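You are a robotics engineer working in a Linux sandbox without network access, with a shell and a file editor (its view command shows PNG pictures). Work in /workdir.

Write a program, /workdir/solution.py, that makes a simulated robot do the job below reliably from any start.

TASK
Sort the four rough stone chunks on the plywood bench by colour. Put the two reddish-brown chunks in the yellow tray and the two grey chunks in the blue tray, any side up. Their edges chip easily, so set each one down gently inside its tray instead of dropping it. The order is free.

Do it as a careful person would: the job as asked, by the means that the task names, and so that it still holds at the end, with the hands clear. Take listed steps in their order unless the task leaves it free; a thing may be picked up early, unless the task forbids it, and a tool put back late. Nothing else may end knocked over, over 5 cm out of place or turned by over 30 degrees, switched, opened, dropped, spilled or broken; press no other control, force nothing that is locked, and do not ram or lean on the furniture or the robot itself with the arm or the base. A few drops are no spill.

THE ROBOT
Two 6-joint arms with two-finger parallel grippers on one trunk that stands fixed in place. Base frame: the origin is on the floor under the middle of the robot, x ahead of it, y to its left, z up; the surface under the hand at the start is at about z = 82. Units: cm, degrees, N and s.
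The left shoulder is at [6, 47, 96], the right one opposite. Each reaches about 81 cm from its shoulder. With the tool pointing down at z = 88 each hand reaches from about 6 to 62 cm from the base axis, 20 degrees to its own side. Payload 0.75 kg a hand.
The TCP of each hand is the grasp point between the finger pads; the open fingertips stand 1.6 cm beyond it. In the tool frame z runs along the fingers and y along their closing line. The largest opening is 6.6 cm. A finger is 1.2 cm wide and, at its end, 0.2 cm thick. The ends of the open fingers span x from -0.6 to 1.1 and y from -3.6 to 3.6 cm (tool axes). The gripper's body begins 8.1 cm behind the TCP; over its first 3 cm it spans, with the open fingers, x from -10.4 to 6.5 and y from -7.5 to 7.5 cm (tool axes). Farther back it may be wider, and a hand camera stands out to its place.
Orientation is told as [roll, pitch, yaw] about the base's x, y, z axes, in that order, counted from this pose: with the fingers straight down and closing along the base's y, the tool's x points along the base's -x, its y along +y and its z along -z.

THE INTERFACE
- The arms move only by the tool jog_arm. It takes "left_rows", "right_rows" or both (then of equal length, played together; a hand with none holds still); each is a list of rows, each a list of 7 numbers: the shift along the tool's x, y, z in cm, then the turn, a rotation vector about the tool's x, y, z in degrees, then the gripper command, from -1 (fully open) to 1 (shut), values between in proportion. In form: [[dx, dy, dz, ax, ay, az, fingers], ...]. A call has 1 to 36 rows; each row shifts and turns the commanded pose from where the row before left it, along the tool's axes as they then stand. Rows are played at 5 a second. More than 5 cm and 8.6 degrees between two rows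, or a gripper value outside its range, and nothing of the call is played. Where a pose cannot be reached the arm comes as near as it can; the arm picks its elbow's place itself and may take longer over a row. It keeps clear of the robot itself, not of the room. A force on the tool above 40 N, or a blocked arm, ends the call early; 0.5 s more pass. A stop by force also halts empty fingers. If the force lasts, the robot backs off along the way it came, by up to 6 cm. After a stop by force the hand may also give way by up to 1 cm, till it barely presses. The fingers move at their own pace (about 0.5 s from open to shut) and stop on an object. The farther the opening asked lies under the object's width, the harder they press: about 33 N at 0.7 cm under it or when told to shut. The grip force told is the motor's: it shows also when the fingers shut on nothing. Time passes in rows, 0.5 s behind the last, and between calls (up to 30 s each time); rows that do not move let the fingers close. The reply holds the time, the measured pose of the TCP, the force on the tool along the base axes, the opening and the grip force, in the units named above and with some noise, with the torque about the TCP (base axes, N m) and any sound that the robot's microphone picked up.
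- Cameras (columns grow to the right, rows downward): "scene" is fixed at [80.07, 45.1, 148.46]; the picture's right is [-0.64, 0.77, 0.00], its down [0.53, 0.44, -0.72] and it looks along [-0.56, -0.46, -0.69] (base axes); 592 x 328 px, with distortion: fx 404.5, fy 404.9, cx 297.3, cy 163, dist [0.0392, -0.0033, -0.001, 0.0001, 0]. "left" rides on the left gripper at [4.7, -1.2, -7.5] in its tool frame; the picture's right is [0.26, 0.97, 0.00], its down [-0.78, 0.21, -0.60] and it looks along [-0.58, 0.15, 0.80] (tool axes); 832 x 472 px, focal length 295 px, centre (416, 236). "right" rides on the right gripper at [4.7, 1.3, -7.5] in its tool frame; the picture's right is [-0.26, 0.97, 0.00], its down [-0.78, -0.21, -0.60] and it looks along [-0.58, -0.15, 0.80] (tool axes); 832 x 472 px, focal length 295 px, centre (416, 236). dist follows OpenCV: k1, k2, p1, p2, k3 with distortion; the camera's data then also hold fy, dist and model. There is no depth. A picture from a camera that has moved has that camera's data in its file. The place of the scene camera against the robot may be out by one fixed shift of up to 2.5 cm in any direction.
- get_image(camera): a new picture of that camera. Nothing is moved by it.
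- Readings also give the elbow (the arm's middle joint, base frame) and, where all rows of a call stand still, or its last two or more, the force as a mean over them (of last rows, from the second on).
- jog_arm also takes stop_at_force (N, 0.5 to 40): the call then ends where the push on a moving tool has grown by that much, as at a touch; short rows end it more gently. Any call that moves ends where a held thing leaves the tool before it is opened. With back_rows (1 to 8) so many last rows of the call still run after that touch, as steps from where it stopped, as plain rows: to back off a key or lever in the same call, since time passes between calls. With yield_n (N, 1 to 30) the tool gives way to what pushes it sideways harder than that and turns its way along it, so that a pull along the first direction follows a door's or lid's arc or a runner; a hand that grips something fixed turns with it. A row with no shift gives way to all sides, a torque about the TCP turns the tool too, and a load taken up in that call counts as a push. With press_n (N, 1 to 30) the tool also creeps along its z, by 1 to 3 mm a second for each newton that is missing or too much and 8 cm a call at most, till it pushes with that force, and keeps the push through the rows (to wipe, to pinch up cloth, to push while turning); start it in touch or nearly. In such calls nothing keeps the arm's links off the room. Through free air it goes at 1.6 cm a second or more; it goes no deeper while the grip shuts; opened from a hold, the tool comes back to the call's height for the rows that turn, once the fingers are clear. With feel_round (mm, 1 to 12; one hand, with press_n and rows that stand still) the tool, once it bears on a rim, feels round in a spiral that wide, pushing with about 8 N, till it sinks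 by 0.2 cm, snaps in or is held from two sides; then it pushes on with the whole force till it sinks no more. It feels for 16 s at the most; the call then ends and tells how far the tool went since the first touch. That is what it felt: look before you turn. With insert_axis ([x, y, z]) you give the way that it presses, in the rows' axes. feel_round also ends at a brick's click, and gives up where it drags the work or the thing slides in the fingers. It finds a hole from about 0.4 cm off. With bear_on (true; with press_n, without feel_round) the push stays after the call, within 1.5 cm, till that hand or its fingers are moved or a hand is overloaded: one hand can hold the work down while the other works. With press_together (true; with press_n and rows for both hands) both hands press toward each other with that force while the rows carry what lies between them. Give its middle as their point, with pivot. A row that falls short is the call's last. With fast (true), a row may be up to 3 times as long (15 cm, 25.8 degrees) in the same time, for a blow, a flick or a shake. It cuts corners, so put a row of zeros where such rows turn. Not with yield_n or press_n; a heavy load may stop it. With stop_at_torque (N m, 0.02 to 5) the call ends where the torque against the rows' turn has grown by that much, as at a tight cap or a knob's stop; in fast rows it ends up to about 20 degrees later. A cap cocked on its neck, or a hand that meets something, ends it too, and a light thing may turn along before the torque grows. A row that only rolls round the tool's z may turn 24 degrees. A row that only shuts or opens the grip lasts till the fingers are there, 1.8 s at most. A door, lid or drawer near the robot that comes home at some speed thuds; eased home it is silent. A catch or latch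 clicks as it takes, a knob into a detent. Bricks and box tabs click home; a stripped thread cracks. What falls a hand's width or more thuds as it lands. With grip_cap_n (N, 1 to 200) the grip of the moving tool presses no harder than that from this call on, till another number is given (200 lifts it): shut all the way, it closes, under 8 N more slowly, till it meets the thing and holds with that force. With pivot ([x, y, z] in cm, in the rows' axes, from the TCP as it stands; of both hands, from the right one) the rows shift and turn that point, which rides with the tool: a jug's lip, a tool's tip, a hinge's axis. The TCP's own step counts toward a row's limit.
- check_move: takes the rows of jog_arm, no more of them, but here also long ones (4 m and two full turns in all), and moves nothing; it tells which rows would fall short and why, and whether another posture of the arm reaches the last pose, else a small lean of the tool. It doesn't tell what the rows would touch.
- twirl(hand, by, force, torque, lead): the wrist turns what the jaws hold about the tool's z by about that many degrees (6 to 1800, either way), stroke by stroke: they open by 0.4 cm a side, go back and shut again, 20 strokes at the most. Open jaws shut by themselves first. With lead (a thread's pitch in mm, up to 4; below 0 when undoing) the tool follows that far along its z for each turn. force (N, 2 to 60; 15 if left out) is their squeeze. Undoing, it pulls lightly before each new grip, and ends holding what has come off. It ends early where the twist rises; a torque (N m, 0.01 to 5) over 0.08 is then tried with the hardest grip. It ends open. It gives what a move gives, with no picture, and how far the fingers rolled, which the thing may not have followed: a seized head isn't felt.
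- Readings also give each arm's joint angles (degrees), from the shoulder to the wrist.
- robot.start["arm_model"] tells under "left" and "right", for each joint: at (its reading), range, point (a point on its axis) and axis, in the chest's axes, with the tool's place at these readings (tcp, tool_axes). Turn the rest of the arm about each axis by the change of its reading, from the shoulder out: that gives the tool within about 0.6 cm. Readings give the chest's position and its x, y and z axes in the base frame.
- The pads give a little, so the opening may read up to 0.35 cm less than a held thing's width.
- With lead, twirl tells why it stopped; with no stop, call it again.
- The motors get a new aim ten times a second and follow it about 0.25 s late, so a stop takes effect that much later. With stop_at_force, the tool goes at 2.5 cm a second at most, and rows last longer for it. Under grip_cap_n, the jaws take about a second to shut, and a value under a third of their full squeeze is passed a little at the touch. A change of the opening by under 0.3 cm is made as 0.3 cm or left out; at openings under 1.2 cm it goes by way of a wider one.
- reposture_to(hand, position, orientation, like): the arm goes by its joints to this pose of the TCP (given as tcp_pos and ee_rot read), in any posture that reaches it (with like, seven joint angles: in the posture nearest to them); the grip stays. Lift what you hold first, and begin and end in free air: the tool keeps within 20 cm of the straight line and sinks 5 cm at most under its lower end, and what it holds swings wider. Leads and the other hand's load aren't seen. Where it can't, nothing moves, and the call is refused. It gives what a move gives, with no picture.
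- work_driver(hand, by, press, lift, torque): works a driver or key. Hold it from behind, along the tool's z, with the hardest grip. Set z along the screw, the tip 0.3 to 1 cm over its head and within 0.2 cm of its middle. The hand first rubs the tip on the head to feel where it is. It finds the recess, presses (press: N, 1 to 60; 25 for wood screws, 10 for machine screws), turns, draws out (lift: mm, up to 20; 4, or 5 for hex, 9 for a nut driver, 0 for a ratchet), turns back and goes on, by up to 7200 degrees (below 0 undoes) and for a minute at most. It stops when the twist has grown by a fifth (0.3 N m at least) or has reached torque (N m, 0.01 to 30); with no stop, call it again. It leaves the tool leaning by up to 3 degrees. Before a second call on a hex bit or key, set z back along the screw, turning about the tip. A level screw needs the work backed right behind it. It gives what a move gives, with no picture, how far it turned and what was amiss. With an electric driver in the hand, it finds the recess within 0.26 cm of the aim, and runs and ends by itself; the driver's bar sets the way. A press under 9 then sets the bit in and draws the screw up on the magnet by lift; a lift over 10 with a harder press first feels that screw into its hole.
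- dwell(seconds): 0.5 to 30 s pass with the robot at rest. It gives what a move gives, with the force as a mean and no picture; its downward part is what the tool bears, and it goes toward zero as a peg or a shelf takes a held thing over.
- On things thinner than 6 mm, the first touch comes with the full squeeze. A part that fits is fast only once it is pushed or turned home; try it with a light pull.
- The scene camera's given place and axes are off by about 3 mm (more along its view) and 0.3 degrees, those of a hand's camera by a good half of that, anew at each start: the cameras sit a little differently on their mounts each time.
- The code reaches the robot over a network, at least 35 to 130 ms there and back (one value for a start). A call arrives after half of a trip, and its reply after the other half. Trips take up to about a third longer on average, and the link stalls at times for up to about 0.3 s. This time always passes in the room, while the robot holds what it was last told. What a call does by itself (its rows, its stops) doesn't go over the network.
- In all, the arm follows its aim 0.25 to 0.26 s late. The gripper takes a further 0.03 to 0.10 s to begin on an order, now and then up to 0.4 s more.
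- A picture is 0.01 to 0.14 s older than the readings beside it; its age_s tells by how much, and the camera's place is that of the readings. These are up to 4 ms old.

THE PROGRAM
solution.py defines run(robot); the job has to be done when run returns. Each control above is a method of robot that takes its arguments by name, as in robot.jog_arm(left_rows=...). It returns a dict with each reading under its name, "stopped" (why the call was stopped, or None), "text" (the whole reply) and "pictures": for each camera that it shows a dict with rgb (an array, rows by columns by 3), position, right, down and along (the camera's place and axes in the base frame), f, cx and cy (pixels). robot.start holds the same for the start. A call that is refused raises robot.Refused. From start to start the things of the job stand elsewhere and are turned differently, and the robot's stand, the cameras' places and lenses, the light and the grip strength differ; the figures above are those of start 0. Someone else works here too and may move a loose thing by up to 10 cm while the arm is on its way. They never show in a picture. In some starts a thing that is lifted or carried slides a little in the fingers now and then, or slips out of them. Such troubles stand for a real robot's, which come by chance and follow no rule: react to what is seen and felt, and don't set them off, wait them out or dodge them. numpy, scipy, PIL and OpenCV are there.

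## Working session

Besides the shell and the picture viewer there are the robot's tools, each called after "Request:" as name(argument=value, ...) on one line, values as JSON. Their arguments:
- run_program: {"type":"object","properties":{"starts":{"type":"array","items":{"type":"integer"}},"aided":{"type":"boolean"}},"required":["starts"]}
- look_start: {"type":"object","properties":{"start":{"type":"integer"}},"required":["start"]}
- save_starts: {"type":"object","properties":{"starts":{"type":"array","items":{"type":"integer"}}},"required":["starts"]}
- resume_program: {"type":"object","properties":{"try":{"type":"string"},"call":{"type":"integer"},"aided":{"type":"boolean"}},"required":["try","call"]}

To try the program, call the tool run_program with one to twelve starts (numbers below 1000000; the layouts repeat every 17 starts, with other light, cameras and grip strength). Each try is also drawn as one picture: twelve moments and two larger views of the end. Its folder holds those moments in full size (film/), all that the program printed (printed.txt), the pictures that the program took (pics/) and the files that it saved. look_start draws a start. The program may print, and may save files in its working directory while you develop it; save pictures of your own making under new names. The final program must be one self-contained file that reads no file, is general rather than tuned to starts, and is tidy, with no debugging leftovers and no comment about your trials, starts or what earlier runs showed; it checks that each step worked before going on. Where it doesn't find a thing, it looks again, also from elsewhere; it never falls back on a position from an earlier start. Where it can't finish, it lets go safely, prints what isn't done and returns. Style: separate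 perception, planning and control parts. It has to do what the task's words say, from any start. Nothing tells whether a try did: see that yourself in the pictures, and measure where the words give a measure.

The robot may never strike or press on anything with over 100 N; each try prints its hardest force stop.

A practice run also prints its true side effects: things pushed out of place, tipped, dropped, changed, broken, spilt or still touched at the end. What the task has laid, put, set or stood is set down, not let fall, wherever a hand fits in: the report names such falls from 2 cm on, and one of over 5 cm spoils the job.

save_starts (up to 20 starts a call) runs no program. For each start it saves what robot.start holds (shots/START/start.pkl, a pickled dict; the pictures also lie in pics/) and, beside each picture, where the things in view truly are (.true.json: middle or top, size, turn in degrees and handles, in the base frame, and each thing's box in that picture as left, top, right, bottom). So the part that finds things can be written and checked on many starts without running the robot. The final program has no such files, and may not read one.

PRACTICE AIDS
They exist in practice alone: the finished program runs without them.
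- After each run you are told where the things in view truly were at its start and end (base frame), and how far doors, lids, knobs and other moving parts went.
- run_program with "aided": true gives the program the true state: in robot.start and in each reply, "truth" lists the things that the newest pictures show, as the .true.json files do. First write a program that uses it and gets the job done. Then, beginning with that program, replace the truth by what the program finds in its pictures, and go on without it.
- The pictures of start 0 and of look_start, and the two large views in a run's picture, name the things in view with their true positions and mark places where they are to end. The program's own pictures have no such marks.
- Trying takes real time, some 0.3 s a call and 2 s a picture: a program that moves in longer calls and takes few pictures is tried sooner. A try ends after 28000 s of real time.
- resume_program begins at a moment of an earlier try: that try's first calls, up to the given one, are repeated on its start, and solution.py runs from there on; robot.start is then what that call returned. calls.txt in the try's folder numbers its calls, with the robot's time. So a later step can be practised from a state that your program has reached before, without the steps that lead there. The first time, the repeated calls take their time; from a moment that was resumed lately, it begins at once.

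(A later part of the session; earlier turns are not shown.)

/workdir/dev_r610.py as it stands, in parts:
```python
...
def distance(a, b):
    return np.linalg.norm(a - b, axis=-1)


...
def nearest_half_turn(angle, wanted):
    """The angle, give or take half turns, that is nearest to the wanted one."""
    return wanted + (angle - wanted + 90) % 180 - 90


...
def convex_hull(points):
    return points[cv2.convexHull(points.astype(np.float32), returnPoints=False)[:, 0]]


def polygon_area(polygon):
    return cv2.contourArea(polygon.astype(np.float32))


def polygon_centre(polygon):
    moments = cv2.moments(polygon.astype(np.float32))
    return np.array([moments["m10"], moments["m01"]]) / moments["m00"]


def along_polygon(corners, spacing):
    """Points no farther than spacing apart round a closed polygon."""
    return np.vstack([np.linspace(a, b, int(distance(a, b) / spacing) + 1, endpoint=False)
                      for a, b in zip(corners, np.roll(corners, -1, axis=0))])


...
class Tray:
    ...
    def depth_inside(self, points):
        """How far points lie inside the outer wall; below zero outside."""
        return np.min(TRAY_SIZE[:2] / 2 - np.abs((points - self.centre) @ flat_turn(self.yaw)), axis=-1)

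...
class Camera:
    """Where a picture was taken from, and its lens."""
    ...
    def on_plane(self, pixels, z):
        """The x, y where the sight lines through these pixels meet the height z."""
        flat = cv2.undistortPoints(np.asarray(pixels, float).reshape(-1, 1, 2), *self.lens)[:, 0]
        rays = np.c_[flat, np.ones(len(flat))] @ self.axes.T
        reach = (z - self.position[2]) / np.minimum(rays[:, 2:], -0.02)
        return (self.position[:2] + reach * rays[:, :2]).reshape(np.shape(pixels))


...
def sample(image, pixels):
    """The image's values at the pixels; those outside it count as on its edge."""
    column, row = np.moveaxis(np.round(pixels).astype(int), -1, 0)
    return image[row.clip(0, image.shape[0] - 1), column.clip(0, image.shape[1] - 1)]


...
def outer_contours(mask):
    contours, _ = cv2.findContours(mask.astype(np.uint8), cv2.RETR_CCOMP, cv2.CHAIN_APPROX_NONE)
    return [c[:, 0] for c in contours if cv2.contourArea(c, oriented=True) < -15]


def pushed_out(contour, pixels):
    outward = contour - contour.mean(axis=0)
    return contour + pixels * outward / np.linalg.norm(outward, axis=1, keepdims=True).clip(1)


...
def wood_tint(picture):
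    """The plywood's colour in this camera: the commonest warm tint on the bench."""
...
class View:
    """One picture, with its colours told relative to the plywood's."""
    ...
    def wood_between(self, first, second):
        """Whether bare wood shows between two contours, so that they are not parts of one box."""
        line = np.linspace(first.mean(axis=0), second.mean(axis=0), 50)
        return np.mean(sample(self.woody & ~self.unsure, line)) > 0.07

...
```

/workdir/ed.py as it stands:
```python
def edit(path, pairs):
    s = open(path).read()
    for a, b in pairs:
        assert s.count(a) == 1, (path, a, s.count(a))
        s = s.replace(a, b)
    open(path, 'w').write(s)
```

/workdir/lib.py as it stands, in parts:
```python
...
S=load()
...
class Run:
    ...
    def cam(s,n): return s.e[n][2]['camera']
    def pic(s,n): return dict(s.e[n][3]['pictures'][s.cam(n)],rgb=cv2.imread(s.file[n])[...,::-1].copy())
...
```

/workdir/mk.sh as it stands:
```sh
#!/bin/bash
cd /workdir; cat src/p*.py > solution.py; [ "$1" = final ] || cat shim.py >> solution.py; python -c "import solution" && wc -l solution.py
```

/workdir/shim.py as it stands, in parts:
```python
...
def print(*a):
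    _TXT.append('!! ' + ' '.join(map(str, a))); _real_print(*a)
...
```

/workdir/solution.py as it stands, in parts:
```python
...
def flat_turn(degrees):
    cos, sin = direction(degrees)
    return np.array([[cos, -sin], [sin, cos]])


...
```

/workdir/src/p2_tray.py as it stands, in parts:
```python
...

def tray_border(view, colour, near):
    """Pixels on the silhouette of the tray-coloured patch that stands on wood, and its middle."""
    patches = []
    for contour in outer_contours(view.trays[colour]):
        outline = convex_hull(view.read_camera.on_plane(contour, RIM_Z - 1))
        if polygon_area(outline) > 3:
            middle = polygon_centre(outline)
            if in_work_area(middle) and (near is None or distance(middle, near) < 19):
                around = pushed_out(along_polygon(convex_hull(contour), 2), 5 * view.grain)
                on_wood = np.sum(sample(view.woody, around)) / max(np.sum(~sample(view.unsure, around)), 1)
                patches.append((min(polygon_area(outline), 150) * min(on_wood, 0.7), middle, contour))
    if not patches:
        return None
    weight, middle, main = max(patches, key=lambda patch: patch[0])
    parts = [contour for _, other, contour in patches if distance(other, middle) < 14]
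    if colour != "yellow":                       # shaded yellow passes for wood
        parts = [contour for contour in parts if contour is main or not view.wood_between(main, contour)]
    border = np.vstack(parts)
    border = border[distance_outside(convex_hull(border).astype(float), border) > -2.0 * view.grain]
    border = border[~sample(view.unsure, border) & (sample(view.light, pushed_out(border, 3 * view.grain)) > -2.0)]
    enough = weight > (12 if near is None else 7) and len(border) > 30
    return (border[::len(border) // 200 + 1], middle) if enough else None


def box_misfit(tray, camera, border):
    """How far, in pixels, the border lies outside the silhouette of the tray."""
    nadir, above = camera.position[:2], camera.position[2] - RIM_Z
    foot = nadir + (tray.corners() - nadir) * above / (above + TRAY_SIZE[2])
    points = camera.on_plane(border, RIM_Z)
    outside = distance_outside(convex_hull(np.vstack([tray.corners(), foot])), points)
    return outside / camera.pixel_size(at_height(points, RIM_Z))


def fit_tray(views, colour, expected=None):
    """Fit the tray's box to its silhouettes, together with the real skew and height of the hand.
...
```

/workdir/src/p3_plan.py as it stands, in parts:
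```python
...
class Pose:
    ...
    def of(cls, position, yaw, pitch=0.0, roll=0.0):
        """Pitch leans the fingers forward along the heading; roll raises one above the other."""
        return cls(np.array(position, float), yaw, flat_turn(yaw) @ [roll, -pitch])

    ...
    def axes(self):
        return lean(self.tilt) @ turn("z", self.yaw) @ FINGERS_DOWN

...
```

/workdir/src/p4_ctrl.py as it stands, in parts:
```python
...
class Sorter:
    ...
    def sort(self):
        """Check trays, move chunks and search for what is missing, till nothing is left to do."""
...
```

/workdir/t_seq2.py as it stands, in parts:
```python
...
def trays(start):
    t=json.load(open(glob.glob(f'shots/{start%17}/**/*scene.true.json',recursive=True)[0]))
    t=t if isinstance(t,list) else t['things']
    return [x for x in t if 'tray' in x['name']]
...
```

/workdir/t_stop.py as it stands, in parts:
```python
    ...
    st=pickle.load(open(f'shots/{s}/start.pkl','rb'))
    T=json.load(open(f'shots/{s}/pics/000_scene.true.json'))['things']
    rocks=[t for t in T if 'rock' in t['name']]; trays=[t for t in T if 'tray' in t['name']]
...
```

```bash
cd /workdir && cat > t_873.py <<'E'
import sys,json,numpy as np,cv2
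from lib import S
from PIL import Image
RT={'right':(np.array([[-0.26,0.97,0],[-0.78,-0.21,-0.6],[-0.58,-0.15,0.8]]).T,[4.7,1.3,-7.5]),'left':(np.array([[0.26,0.97,0],[-0.78,0.21,-0.6],[-0.58,0.15,0.8]]).T,[4.7,-1.2,-7.5])}
def load(p):
    d=json.load(open(p+'.json')); d['rgb']=np.array(Image.open(p+'.png').convert('RGB')); return d
def view(d,n,gap=4.0,holding=True):
    h=n.split('_')[1]; pic=load(d+n); cam=S.Camera.of(pic); axes=cam.axes@np.linalg.inv(RT[h][0])
    u,_,vt=np.linalg.svd(axes); axes=u@vt
    v=S.View(pic,S.wood_tint(load(d+'000_'+h)),(cam.position-axes@RT[h][1],axes,gap,holding)); v.rgb=pic['rgb']; return v
if __name__=='__main__':
    d='runs/050_start217873/pics/'
    names=('060_right','212_right','237_right','303_right','417_right')
    exp=S.Tray('blue',np.array([45.6,-22.8]),-24.)
    ims=[]
    for n in names:
        v=view(d,n)
        f=S.fit_tray([v],'blue',exp); print(n,v.pivot,f and (f.tray,f.skew,f.doubt))
        im=v.rgb.copy(); im2=im.copy(); im2[v.trays['blue']]=(0,255,255); im2[v.hidden]//=2
        b=S.tray_border(v,'blue',exp.centre)
        if b:
            for p in b[0]: cv2.circle(im,tuple(map(int,p)),2,(255,0,0),-1)
        print('  ',b and (len(b[0]),b[1]))
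        ims.append(np.hstack([im,im2]))
    Image.fromarray(np.vstack(ims)).resize((1040,295*len(ims))).save('v_one.png')
E
python t_873.py
```

```text
060_right [ 49.44 -23.26  84.43] (Tray(colour='blue', centre=array([ 46.01, -21.97]), yaw=np.float64(-26.032145080683193)), array([-0.84,  1.54,  0.05]), np.float64(0.22253534774393469))
   (172, array([ 46.16, -22.85]))
212_right [ 43.62 -20.35  84.21] (Tray(colour='blue', centre=array([ 48.6 , -26.67]), yaw=np.float64(-16.930595143853267)), array([-5.26,  7.71, -0.1 ]), np.float64(1.0175802945256922))
   (96, array([ 53.31, -26.13]))
237_right [ 43.21 -20.82  84.22] None
   (113, array([ 52.86, -26.33]))
303_right [ 42.72 -21.48  84.22] (Tray(colour='blue', centre=array([ 49.24, -28.01]), yaw=np.float64(-12.615983957859882)), array([-5.76,  6.7 , -0.09]), np.float64(1.0351499634457133))
   (109, array([ 53.05, -26.41]))
417_right [ 42.38 -22.1   84.43] (Tray(colour='blue', centre=array([ 45.99, -26.44]), yaw=np.float64(-8.939950215471825)), array([-5.21,  8.28, -0.27]), np.float64(1.9252258535831523))
   (94, array([ 53.24, -26.69]))
```

View /workdir/v_one.png

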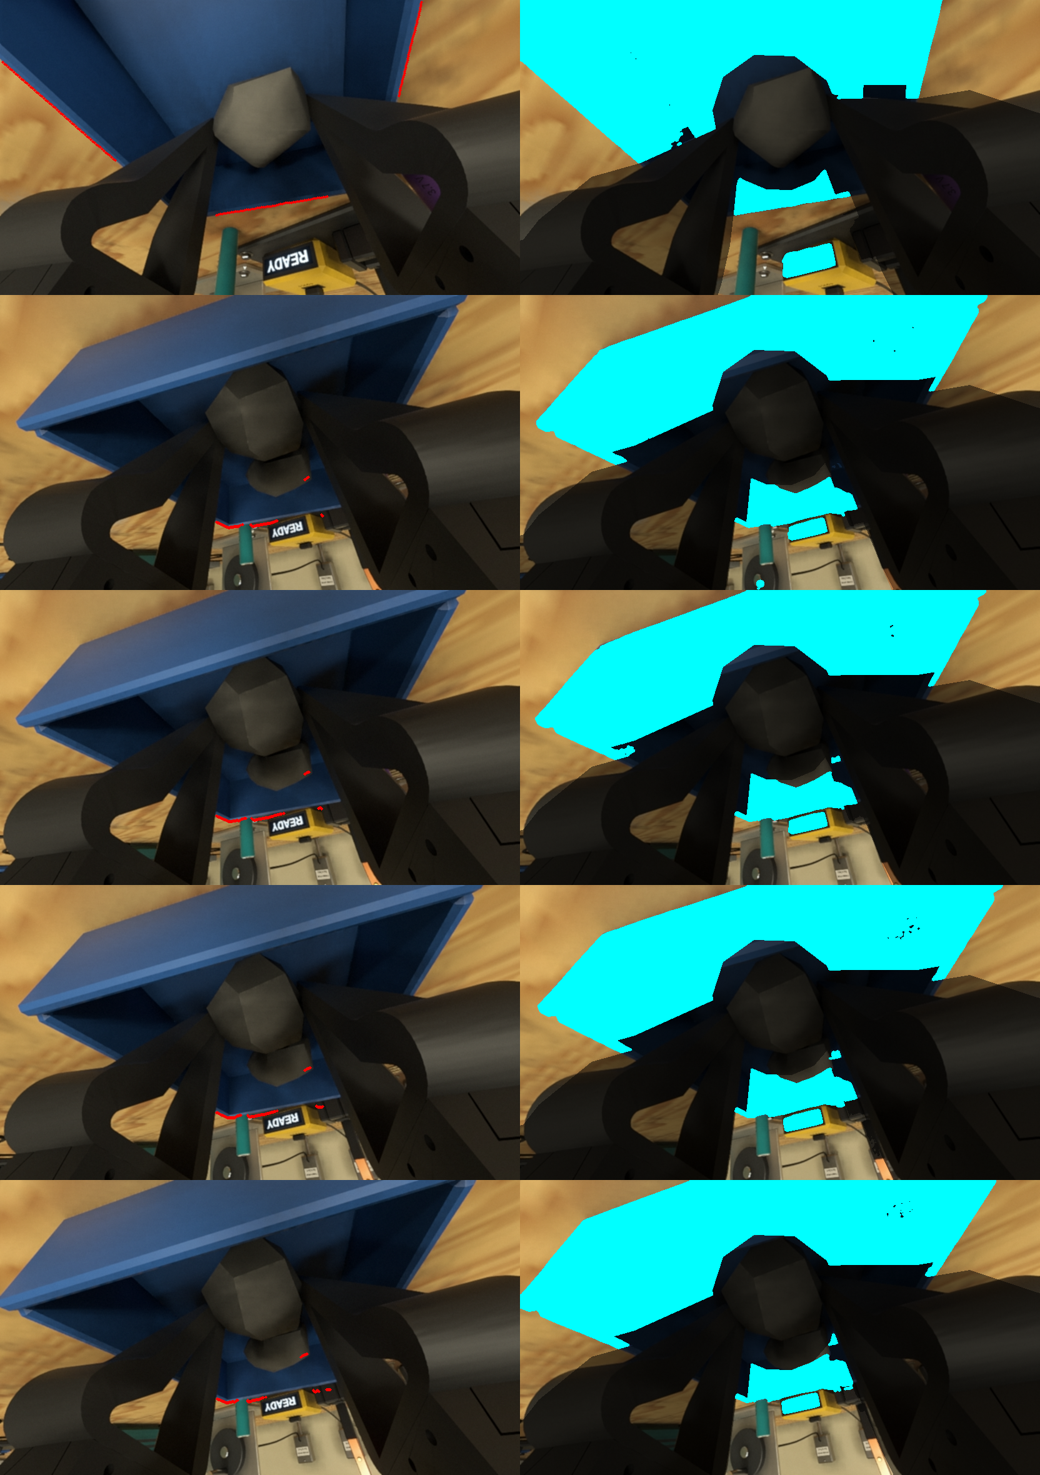

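```bash
cd /workdir && nproc && cat > t_874.py <<'E'
from t_873 import *
d='runs/050_start217873/pics/'
for n in ('212_right','237_right','303_right','328_right','417_right'):
    v=view(d,n); print(n)
    P=[]
    for contour in S.outer_contours(v.trays['blue']):
        outline=S.convex_hull(v.read_camera.on_plane(contour,S.RIM_Z-1))
        if S.polygon_area(outline)>3:
            m=S.polygon_centre(outline)
            around=S.pushed_out(S.along_polygon(S.convex_hull(contour),2),5*v.grain)
            w=np.sum(S.sample(v.woody,around))/max(np.sum(~S.sample(v.unsure,around)),1)
            print('   ',m,'area %.0f px %.0f wood %.2f'%(S.polygon_area(outline),S.polygon_area(contour),w)); P.append((S.polygon_area(contour),contour,m))
    P.sort(key=lambda p:-p[0]); print('   between',v.wood_between(P[0][1],P[1][1]),S.distance(P[0][2],P[1][2]))
E
python t_874.py; ls runs | wc -l; ls runs/*/log.pkl | wc -l; ls runs | cut -d_ -f1 | uniq -c | tr '\n' ' '; du -sh runs
```

```text
2
212_right
    [ 257.19 -234.19] area 59 px 130 wood 0.00
    [ 64.15 -32.14] area 70 px 1444 wood 0.11
    [ 53.31 -26.13] area 131 px 9038 wood 0.40
    [ 40.65 -19.28] area 51 px 87835 wood 0.93
   between False 14.39693348528024
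237_right
    [ 64.16 -32.14] area 72 px 1440 wood 0.11
    [ 52.86 -26.33] area 128 px 8939 wood 0.40
    [ 40.17 -19.87] area 51 px 88290 wood 1.03
   between False 14.239837386560993
303_right
    [ 64.45 -32.29] area 75 px 1464 wood 0.18
    [ 53.05 -26.41] area 134 px 9239 wood 0.39
    [ 39.8  -20.34] area 52 px 91574 wood 1.12
   between False 14.578380873625255
328_right
    [ 64.46 -32.31] area 77 px 1456 wood 0.19
    [ 52.87 -26.67] area 136 px 9182 wood 0.38
    [ 39.46 -20.8 ] area 52 px 92272 wood 1.13
   between False 14.645511807153268
417_right
    [ 64.15 -32.06] area 76 px 1328 wood 0.20
    [ 53.24 -26.69] area 139 px 7877 wood 0.43
    [ 39.23 -21.42] area 57 px 102151 wood 1.21
   between False 14.97037704991713
196
63
      1 002       1 006       1 007       1 008       1 009       4 010       6 011       6 012       7 013       4 014       1 015       1 016       1 017      12 018      12 019       1 020       1 021       1 022       1 023       1 024       1 025       1 026      12 027       7 028      12 029       1 030       4 031      12 032      12 033       1 034       1 035       1 036       1 037       1 038       8 039       4 040      12 041       1 042       1 043       1 044       6 045       6 046       1 047       1 048      12 049      12 050 5.7G	runs
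```

```bash
cd /workdir && cat > t_rank.py <<'E'
import sys,glob,os,pickle
os.environ['OMP_NUM_THREADS']='1'; os.environ['OPENBLAS_NUM_THREADS']='1'
from t_873 import *
from multiprocessing import Pool
cv2.setNumThreads(1)
old=S.tray_border
src=open('/workdir/src/p2_tray.py').read()
a=src.index('def tray_border'); b=src.index('def box_misfit')
code=src[a:b].replace('key=lambda patch: patch[0])','key=lambda patch: patch[0] * np.sqrt(polygon_area(patch[2])))').replace('def tray_border','def new_border')
assert 'np.sqrt(polygon_area' in code
exec(code,S.__dict__); new=S.new_border
def fit(f,v,c,e):
    S.tray_border=f
    try: r=S.fit_tray([v],c,e)
    finally: S.tray_border=old
    return r and (r.tray.centre.round(1).tolist(),round(r.tray.yaw),round(r.doubt,2),round(float(r.tray.depth_inside(v.pivot[:2])),1))
def same(a,b): return (a is None and b is None) or (a is not None and b is not None and np.array_equal(a[0],b[0]))
def one(run):
    d=run+'/pics/'; out=[]; n=0
    sc=sorted(f for f in glob.glob(d+'*_scene.png') if not os.path.basename(f).startswith('000'))
    if not sc or not os.path.exists(d+'000_left.json'): return 0,out
    tint=S.wood_tint(load(d+'000_scene')); sv=S.View(load(sc[0][:-4]),tint)
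    T={}
    for c in ('yellow','blue'):
        if not same(old(sv,c,None),new(sv,c,None)): out.append((run,'scene',c,fit(old,sv,c,None),fit(new,sv,c,None)))
        f=S.fit_tray([sv],c)
        if f: T[c]=f.tray
    tints={h:S.wood_tint(load(d+'000_'+h)) for h in ('left','right')}
    for f in sorted(glob.glob(d+'*.json')):
        name=os.path.basename(f)[:-5]
        if name.startswith('000') or 'scene' in name or 'true' in name: continue
        h=name.split('_')[1]; j=json.load(open(f))
        axes=np.array([j[k] for k in('right','down','along')]).T@np.linalg.inv(RT[h][0]); u,_,vt=np.linalg.svd(axes); axes=u@vt
        tcp=np.array(j['position'])-axes@RT[h][1]
        for c,t in T.items():
            if t.depth_inside(tcp[:2])>-7:
                hold=tcp[2]<97.5
                v=S.View(load(f[:-5]),tints[h],(tcp,axes,4.0 if hold else 6.6,hold)); n+=1
                if not same(old(v,c,t.centre),new(v,c,t.centre)):
                    out.append((run,name,c,tcp.round(1).tolist(),(t.centre.round(1).tolist(),round(t.yaw)),fit(old,v,c,t),fit(new,v,c,t)))
    return n,out
if __name__=='__main__':
    runs=[r for r in sorted(glob.glob('runs/*')) if int(r[5:8])>=18]
    N=0
    with Pool(2) as p:
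        for n,out in p.imap(one,runs):
            N+=n
            for o in out: print(*o,flush=True)
    print(len(runs),'runs',N,'views')
E
time python t_rank.py > rank.txt 2>&1; wc -l rank.txt; tail -70 rank.txt
```

```text
18 rank.txt
runs/029_start10222 294_left yellow [37.8, 17.3, 84.3] ([39.5, 20.0], -25) ([37.4, 18.7], -47, np.float64(2.01), 4.8) ([39.6, 16.3], -31, np.float64(0.15), 5.4)
runs/029_start10227 235_right blue [46.0, -18.9, 91.4] ([50.8, -21.8], 3) ([51.3, -18.0], 5, np.float64(0.35), 2.1) ([51.5, -18.0], 5, np.float64(0.35), 2.0)
runs/031_start10213 135_right blue [36.8, -20.0, 84.3] ([40.4, -20.4], 11) ([39.6, -20.4], 12, np.float64(0.18), 4.5) ([39.5, -20.1], 12, np.float64(0.17), 4.8)
runs/032_start20409 269_right blue [43.9, -23.5, 92.0] ([45.4, -17.0], 80) None ([44.3, -17.2], 83, np.float64(0.42), 1.1)
runs/033_start20412 164_left yellow [43.6, 25.5, 95.1] ([48.0, 17.5], -10) ([58.7, 12.4], -56, np.float64(1.2), -11.8) ([39.1, 17.6], -61, np.float64(0.75), -2.2)
runs/033_start20413 243_right blue [37.3, -20.2, 84.4] ([38.2, -16.8], 10) ([38.9, -22.8], 8, np.float64(2.29), 2.7) ([39.4, -20.5], 12, np.float64(0.17), 4.8)
runs/033_start458116 126_right blue [36.1, 3.4, 97.0] ([42.7, -7.2], 88) None ([45.9, -8.4], 85, np.float64(0.94), -5.2)
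runs/040_start106 244_right blue [41.4, -26.0, 84.2] ([42.2, -23.9], 59) ([48.3, -22.2], 79, np.float64(1.36), -0.5) ([42.6, -23.8], 64, np.float64(0.18), 5.1)
runs/041_start30605 297_left yellow [38.1, 17.5, 84.3] ([40.3, 19.9], -27) ([44.9, 20.1], -62, np.float64(1.1), -1.8) ([39.8, 16.6], -31, np.float64(0.14), 5.4)
runs/045_start102 163_right blue [35.8, 3.6, 97.4] ([47.7, -7.0], 88) None ([45.6, -8.5], 86, np.float64(1.02), -5.1)
runs/046_start118 336_right blue [45.4, -31.5, 84.3] ([46.3, -29.2], 56) ([48.6, -31.4], -28, np.float64(0.2), 3.9) ([47.5, -29.0], 62, np.float64(0.2), 4.3)
runs/049_start40802 273_right blue [39.1, -23.6, 84.2] ([42.1, -25.4], -18) ([39.3, -24.7], -26, np.float64(1.5), 4.6) ([41.3, -24.3], -20, np.float64(0.22), 5.2)
runs/050_start217873 212_right blue [43.6, -20.4, 84.2] ([44.8, -24.7], -27) ([51.9, -27.9], -22, np.float64(0.93), -3.0) ([46.0, -21.8], -26, np.float64(0.19), 4.7)
runs/050_start217873 237_right blue [43.2, -20.8, 84.2] ([44.8, -24.7], -27) None ([45.6, -22.2], -24, np.float64(0.19), 4.8)
runs/050_start217873 303_right blue [42.7, -21.5, 84.2] ([44.8, -24.7], -27) ([49.7, -28.1], -13, np.float64(1.02), -0.8) ([45.2, -22.6], -22, np.float64(0.18), 4.8)
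runs/050_start217873 328_right blue [42.5, -21.8, 84.2] ([44.8, -24.7], -27) ([50.8, -28.4], -15, np.float64(0.94), -2.2) ([44.9, -22.8], -21, np.float64(0.18), 4.8)
runs/050_start217873 417_right blue [42.4, -22.1, 84.4] ([44.8, -24.7], -27) None ([44.5, -23.1], -19, np.float64(0.16), 5.2)
161 runs 4434 views
real	2m4.779s
user	3m43.861s
sys	0m10.156s
```

```bash
cd /workdir && rm -rf src_v6 && cp -r src src_v6 && python - <<'E'
from ed import edit
edit('src/p2_tray.py',[("""    weight, middle, main = max(patches, key=lambda patch: patch[0])
""","""    # A grazing view inflates a patch's area on the bench, so its size in the picture counts too.
    weight, middle, main = max(patches, key=lambda patch: patch[0] * np.sqrt(polygon_area(patch[2])))
""")])
E
cat > t_low.py <<'E'
import sys,glob,os,pickle
os.environ['OMP_NUM_THREADS']='1'; os.environ['OPENBLAS_NUM_THREADS']='1'
from t_873 import *
from multiprocessing import Pool
cv2.setNumThreads(1)
def pose(f):
    h=os.path.basename(f)[:-5].split('_')[1]; j=json.load(open(f))
    axes=np.array([j[k] for k in('right','down','along')]).T@np.linalg.inv(RT[h][0]); u,_,vt=np.linalg.svd(axes); axes=u@vt
    return h,np.array(j['position'])-axes@RT[h][1],axes
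def one(run):
    d=run+'/pics/'; out=[]
    sc=sorted(f for f in glob.glob(d+'*_scene.png') if not os.path.basename(f).startswith('000'))
    if not sc: return out
    sv=S.View(load(sc[0][:-4]),S.wood_tint(load(d+'000_scene')))
    tints={h:S.wood_tint(load(d+'000_'+h)) for h in ('left','right')}
    files=[f for f in sorted(glob.glob(d+'*.json')) if not os.path.basename(f).startswith('000') and 'scene' not in f and 'true' not in f]
    P=[pose(f) for f in files]
    def V(i,hold): return S.View(load(files[i][:-5]),tints[P[i][0]],(P[i][1],P[i][2],4.0 if hold else 6.6,hold))
    for c,h in (('yellow','left'),('blue','right')):
        f=S.fit_tray([sv],c)
        if not f: continue
        t=f.tray; t.yaw=S.nearest_half_turn(t.yaw,0); exp=None
        for i in range(len(P)):
            if P[i][0]!=h: continue
            z=P[i][1][2]
            if z>97.5 and t.depth_inside(P[i][1][:2])>-6:
                f=S.fit_tray([V(i,False)],c,t)
                if f and f.doubt<1: exp=f.tray
            if exp and i>=3 and z<85.3 and t.depth_inside(P[i][1][:2])>0.5 and all(P[k][0]==h for k in range(i-3,i)) and 93.3<P[i-3][1][2]<97.5 and all(89<P[k][1][2]<93 for k in (i-2,i-1)):
                vs=[V(k,True) for k in range(i-3,i+1)]
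                def chain(vs):
                    e=exp; r=[]
                    for k in range(1,len(vs)+1):
                        f=S.fit_tray(vs[:k],c,e); r.append(f and (f.tray.centre,f.tray.yaw,f.skew,f.doubt))
                        if f: e=f.tray
                    return r
                out.append(dict(run=run,name=os.path.basename(files[i]),z=[P[k][1][2] for k in range(i-3,i+1)],exp=(exp.centre,exp.yaw),full=chain(vs[:3]),low=chain(vs[1:3]),ver=chain(vs[3:])[0]))
    return out
if __name__=='__main__':
    runs=[r for r in sorted(glob.glob('runs/*')) if int(r[5:8]) in (29,32,33,41,49,50)]
    with Pool(2) as p: R=sum(p.map(one,runs),[])
    pickle.dump(R,open('low.pkl','wb')); print(len(runs),len(R))
E
time python t_low.py
```

```text
72 232
real	8m4.033s
user	15m51.650s
sys	0m2.465s
```

```bash
cd /workdir && cmp solution.py final_v6.py && echo "solution.py is tidy v6" ; diff -r src src_v6; cat > t_low2.py <<'E'
import pickle,numpy as np
from lib import S
R=pickle.load(open('low.pkl','rb'))
print('heights',np.percentile([r['z'] for r in R],[5,50,95],axis=0))
for key in ('full','low'):
    E=[];Y=[];none=0;first_bad=0;K=[]
    for r in R:
        f=r[key][-1]; a=r[key][0]
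        if a is None or a[3]>2.5 or np.linalg.norm(a[0]-r['exp'][0])>3: first_bad+=1; print('   first',key,r['run'],r['name'],a and (a[0],round(a[1]),round(a[3],2)),r['exp'])
        if f is None or r['ver'] is None: none+=1; continue
        E.append((f[0]-r['ver'][0])@S.flat_turn(r['ver'][1])); Y.append(S.nearest_half_turn(f[1]-r['ver'][1],0)); K.append(np.linalg.norm((f[2]-r['full'][-1][2])[:2]) if r['full'][-1] else 0)
    E=np.array(E);print(key,'n',len(E),'none',none,'first bad',first_bad,'mean',E.mean(0),'abs 50/90/99/100',np.percentile(np.abs(E),[50,90,99,100],axis=0).T.round(2).tolist(),'yaw',np.percentile(np.abs(Y),[50,90,100]),'skew diff',np.percentile(K,[50,90,100]))
D=[np.linalg.norm(r['full'][-1][0]-r['low'][-1][0]) for r in R if r['full'][-1] and r['low'][-1]]
print('full vs low',np.percentile(D,[50,90,99,100]))
for key,i in (('full',1),('low',0)):
    D=[np.linalg.norm(r['full'][-1][0]-r[key][i][0]) for r in R if r['full'][-1] and r[key][i]]
    print(key,'before the last view vs final',np.percentile(D,[50,90,99,100]),'doubt',np.percentile([r[key][i][3] for r in R if r[key][i]],[50,90,99,100]))
E
python t_low2.py
```

```text
solution.py is tidy v6
diff -r src/p2_tray.py src_v6/p2_tray.py
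22,23c22
<     # A grazing view inflates a patch's area on the bench, so its size in the picture counts too.
<     weight, middle, main = max(patches, key=lambda patch: patch[0] * np.sqrt(polygon_area(patch[2])))
---
>     weight, middle, main = max(patches, key=lambda patch: patch[0])
heights [[95.09 91.24 90.86 84.08]
 [95.59 91.52 91.12 84.28]
 [96.1  91.79 91.38 84.63]]
full n 232 none 0 first bad 0 mean [-0.07  0.01] abs 50/90/99/100 [[0.13, 0.44, 1.88, 4.06], [0.13, 0.32, 0.83, 1.22]] yaw [ 1.81  3.98 13.  ] skew diff [0. 0. 0.]
low n 232 none 0 first bad 0 mean [-0.06  0.  ] abs 50/90/99/100 [[0.13, 0.46, 1.87, 4.03], [0.14, 0.33, 0.97, 1.74]] yaw [ 1.6   3.67 12.37] skew diff [ 0.17  0.87 12.29]
full vs low [0.05 0.14 0.49 1.43]
full before the last view vs final [0.19 0.44 0.87 1.34] doubt [0.23 0.31 0.38 0.4 ]
low before the last view vs final [0.2  0.44 1.1  1.34] doubt [0.31 0.4  0.43 0.52]
```

```bash
cd /workdir && cat > t_low3.py <<'E'
import pickle,numpy as np
from lib import S
R=pickle.load(open('low.pkl','rb'))
def s(f): return f'{f[0]} {f[1]:.0f} skew {f[2]} d{f[3]:.2f}'
for r in R:
    a,b,v=r['full'][-1],r['low'][-1],r['ver']
    if np.linalg.norm(a[0]-b[0])>0.35 or np.linalg.norm((a[2]-b[2])[:2])>2.5 or np.linalg.norm(a[0]-v[0])>1:
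        print(r['run'],r['name'],'exp',r['exp'][0],round(r['exp'][1]))
        for k in ('full','low'):
            print('   ',k,' | '.join(s(f) for f in r[k]))
        print('    ver',s(v))
E
python t_low3.py
```

```text
runs/029_start10217 154_right.json exp [46.15 -7.24] 85
    full [44.65 -8.17] 86 skew [ 3.11  6.66 -0.09] d0.52 | [45.48 -8.24] 87 skew [2.74 1.86 0.52] d0.25 | [45.67 -8.16] 87 skew [3.41 0.84 0.51] d0.11
    low [45.66 -8.21] 86 skew [ 2.93  0.94 -0.03] d0.38 | [45.92 -8.24] 87 skew [ 2.85 -1.05  0.16] d0.15
    ver [45.6  -4.73] 86 skew [ 1.46  4.07 -0.01] d0.37
runs/029_start10225 123_right.json exp [ 40.05 -21.75] -88
    full [ 39.71 -22.89] -89 skew [-4.72  3.46 -0.01] d0.54 | [ 39.76 -21.6 ] -88 skew [1.93 3.06 0.1 ] d0.32 | [ 40.03 -22.3 ] -90 skew [-0.77  2.52 -1.41] d0.12
    low [ 40.29 -21.09] -90 skew [4.02 0.64 0.04] d0.42 | [ 39.46 -22.21] -90 skew [ 0.42  6.84 -1.83] d0.16
    ver [ 40.06 -21.45] -89 skew [0.88 2.26 0.  ] d0.21
runs/029_start10226 259_right.json exp [ 45.51 -17.9 ] 81
    full [ 43.73 -19.13] 82 skew [-4.91  3.69 -0.07] d0.55 | [ 44.21 -18.75] 80 skew [-4.08  2.84 -2.2 ] d0.30 | [ 44.42 -18.48] 80 skew [-1.92  1.34 -2.17] d0.14
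    low [ 45.18 -18.74] 82 skew [-4.95 -5.57  0.  ] d0.37 | [ 45.85 -18.41] 81 skew [ -1.34 -10.94  -1.64] d0.17
    ver [ 44.15 -18.  ] 83 skew [ 1.37  2.4  -0.05] d0.19
runs/032_start20400 169_right.json exp [46.15 -7.08] 85
    full [45.59 -8.16] 87 skew [ 2.95  0.77 -0.05] d0.52 | [45.27 -8.06] 89 skew [2.97 0.6  2.  ] d0.25 | [45.84 -8.36] 86 skew [ 2.87 -0.75 -0.2 ] d0.11
    low [45.52 -8.11] 87 skew [ 2.65  0.22 -0.05] d0.40 | [45.85 -8.33] 86 skew [ 3.07 -1.07 -0.92] d0.13
    ver [46.27 -6.29] 73 skew [-5.15 -2.94  0.15] d1.18
runs/033_start458116 168_right.json exp [45.86 -7.58] 84
    full [46.92 -8.49] 84 skew [-1.21 -2.48  0.05] d0.49 | [45.56 -7.79] 88 skew [2.02 1.56 2.53] d0.28 | [45.66 -7.75] 87 skew [2.43 2.14 1.06] d0.11
    low [45.99 -7.62] 86 skew [ 2.96  0.02 -0.02] d0.40 | [45.64 -7.73] 86 skew [2.35 2.21 0.69] d0.14
    ver [45.91 -3.7 ] 85 skew [ 1.3   3.28 -0.01] d0.30
runs/041_start30600 160_right.json exp [45.93 -7.71] 85
    full [44.21 -7.79] 86 skew [ 3.72  8.24 -0.11] d0.56 | [45.37 -8.03] 87 skew [2.8  1.96 0.52] d0.20 | [45.66 -7.98] 87 skew [3.32 0.36 0.75] d0.11
    low [45.56 -8.03] 86 skew [ 2.84  1.07 -0.03] d0.43 | [45.95 -8.07] 86 skew [ 2.46 -1.79  0.43] d0.15
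    ver [44.52 -6.57] 87 skew [ 2.99 11.62  0.  ] d0.17
runs/049_start40800 165_right.json exp [45.71 -7.66] 85
    full [45.56 -7.9 ] 86 skew [ 3.23  1.06 -0.03] d0.53 | [45.23 -7.9 ] 88 skew [2.75 1.22 1.84] d0.24 | [45.3  -7.94] 87 skew [2.83 1.75 0.73] d0.12
    low [45.42 -7.97] 86 skew [ 2.29  1.01 -0.03] d0.39 | [45.24 -7.94] 87 skew [2.58 2.1  0.39] d0.17
    ver [44.3 -6.5] 87 skew [ 2.9  11.96 -0.  ] d0.17
runs/049_start40809 215_right.json exp [ 44.25 -17.95] 82
    full [ 43.86 -18.04] 83 skew [ 1.81  0.15 -0.03] d0.58 | [ 44.12 -18.07] 82 skew [ 1.45  0.26 -1.66] d0.19 | [ 44.27 -18.12] 80 skew [ 1.53  0.65 -3.23] d0.10
    low [ 43.87 -18.07] 83 skew [ 1.34  0.83 -0.02] d0.40 | [ 44.17 -18.09] 80 skew [ 1.58  1.34 -3.08] d0.19
    ver [ 43.28 -18.45] 89 skew [-0.9   3.25 -0.1 ] d0.09
runs/050_start95651 261_right.json exp [ 44.24 -17.89] 82
    full [ 43.69 -18.82] 82 skew [-3.73  3.62 -0.01] d0.56 | [ 44.02 -18.63] 82 skew [-3.57  2.47 -0.97] d0.29 | [ 44.21 -18.42] 80 skew [-1.91  2.14 -2.23] d0.14
    low [ 44.37 -18.83] 83 skew [-5.16 -1.13  0.  ] d0.38 | [ 45.04 -18.2 ] 82 skew [-0.55 -4.93 -1.36] d0.20
    ver [ 44.24 -17.88] 83 skew [ 1.23  2.17 -0.01] d0.18
```

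```bash
cd /workdir && cat > t_show.py <<'E'
from t_873 import *
import glob,os
def before(run,name,k):
    fs=[os.path.basename(f)[:-4] for f in sorted(glob.glob(f'runs/{run}/pics/*.png'))]
    i=fs.index(name); return fs[i-k:i+1]
def draw(items,colour,near,out='v_one.png',w=520):
    ims=[]
    for (run,n),nr in zip(items,near):
        v=view(f'runs/{run}/pics/',n)
        im=v.rgb.copy(); im2=im.copy(); im2[v.trays[colour]]=(0,255,255); im2[v.hidden]//=2
        b=S.tray_border(v,colour,np.array(nr))
        if b:
            for p in b[0]: cv2.circle(im,tuple(map(int,p)),3,(255,0,0),-1)
        cv2.putText(im,run[4:]+' '+n,(6,460),0,.8,(255,255,255),2)
        ims.append(np.hstack([im,im2]))
    Image.fromarray(np.vstack(ims)).resize((2*w,int(w*472/832)*len(ims))).save(out)
if __name__=='__main__':
    it=[('029_start10226',n) for n in before('029_start10226','259_right',3)[:3]]+[('049_start40800','165_right'),('033_start458116','168_right')]
    draw(it,'blue',[(44.2,-18)]*3+[(45.7,-8)]*2)
E
python t_show.py
```

```text
(no output)
```

View /workdir/v_one.png

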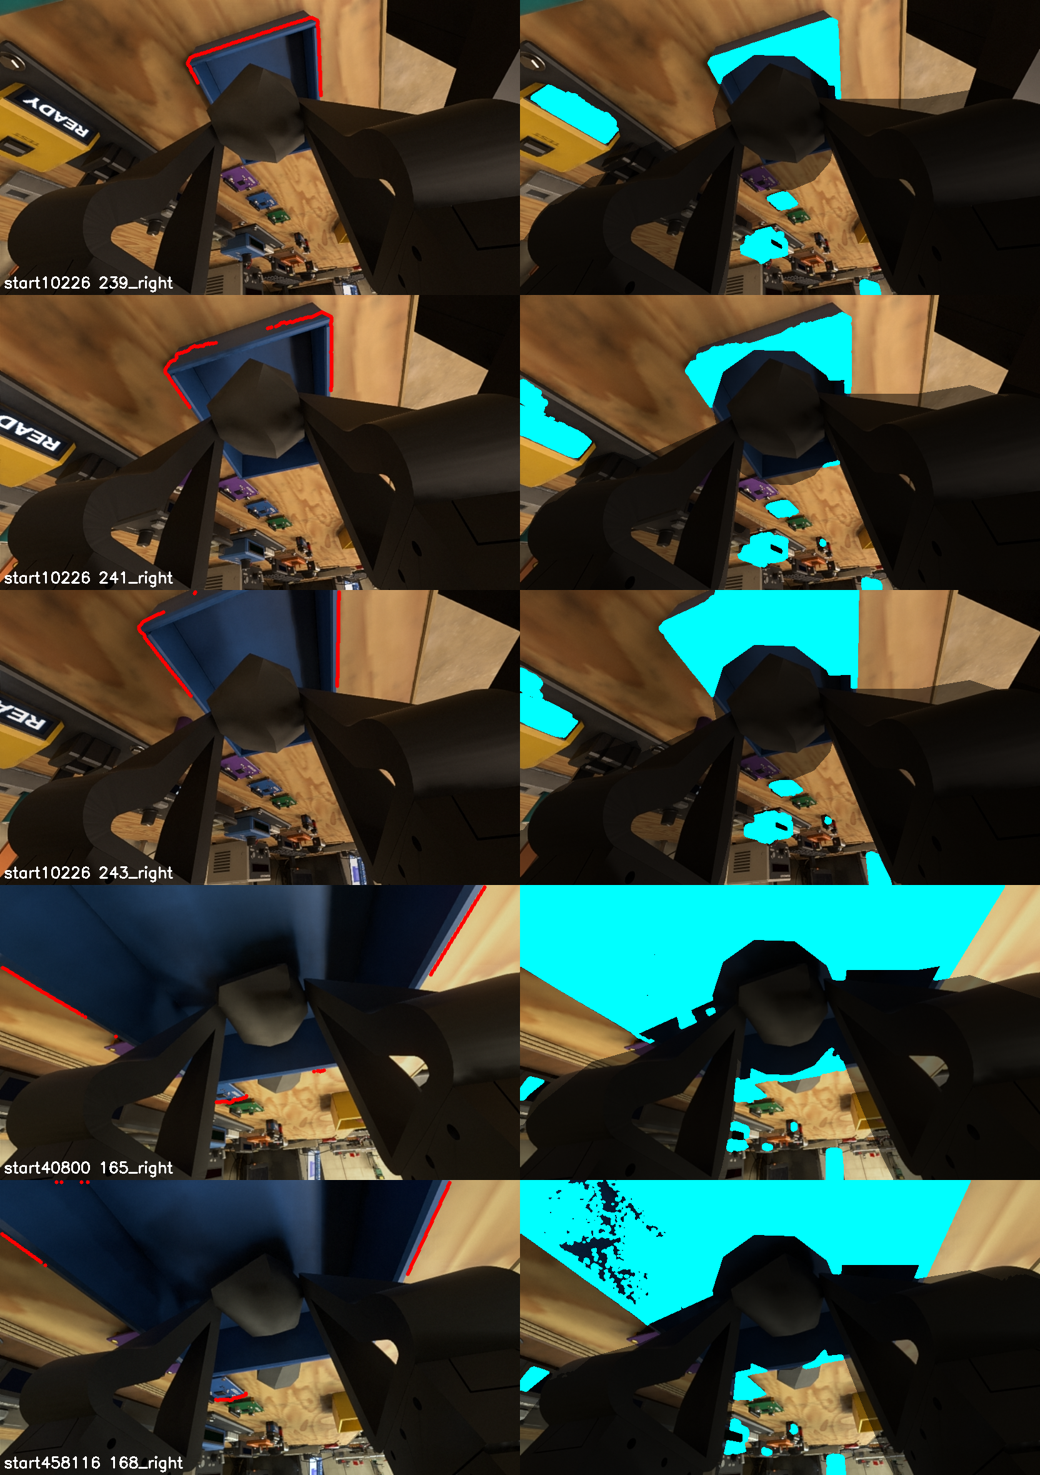

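```bash
cd /workdir && ./mk.sh final && cp solution.py final_v7.py && diff final_v6.py final_v7.py; awk 'length>120' solution.py | wc -l; python - <<'E'
s=[310005+k*1701 for k in range(24)]
print(s[:12]);print(s[12:]);print([x%17 for x in s])
import glob
used={int(r.split('start')[1]) for r in glob.glob('runs/*')}
print('already used:',used&set(s))
E
```

```text
1393 solution.py
445c445,446
<     weight, middle, main = max(patches, key=lambda patch: patch[0])
---
>     # A grazing view inflates a patch's area on the bench, so its size in the picture counts too.
>     weight, middle, main = max(patches, key=lambda patch: patch[0] * np.sqrt(polygon_area(patch[2])))
0
[310005, 311706, 313407, 315108, 316809, 318510, 320211, 321912, 323613, 325314, 327015, 328716]
[330417, 332118, 333819, 335520, 337221, 338922, 340623, 342324, 344025, 345726, 347427, 349128]
[10, 11, 12, 13, 14, 15, 16, 0, 1, 2, 3, 4, 5, 6, 7, 8, 9, 10, 11, 12, 13, 14, 15, 16]
already used: set()
```

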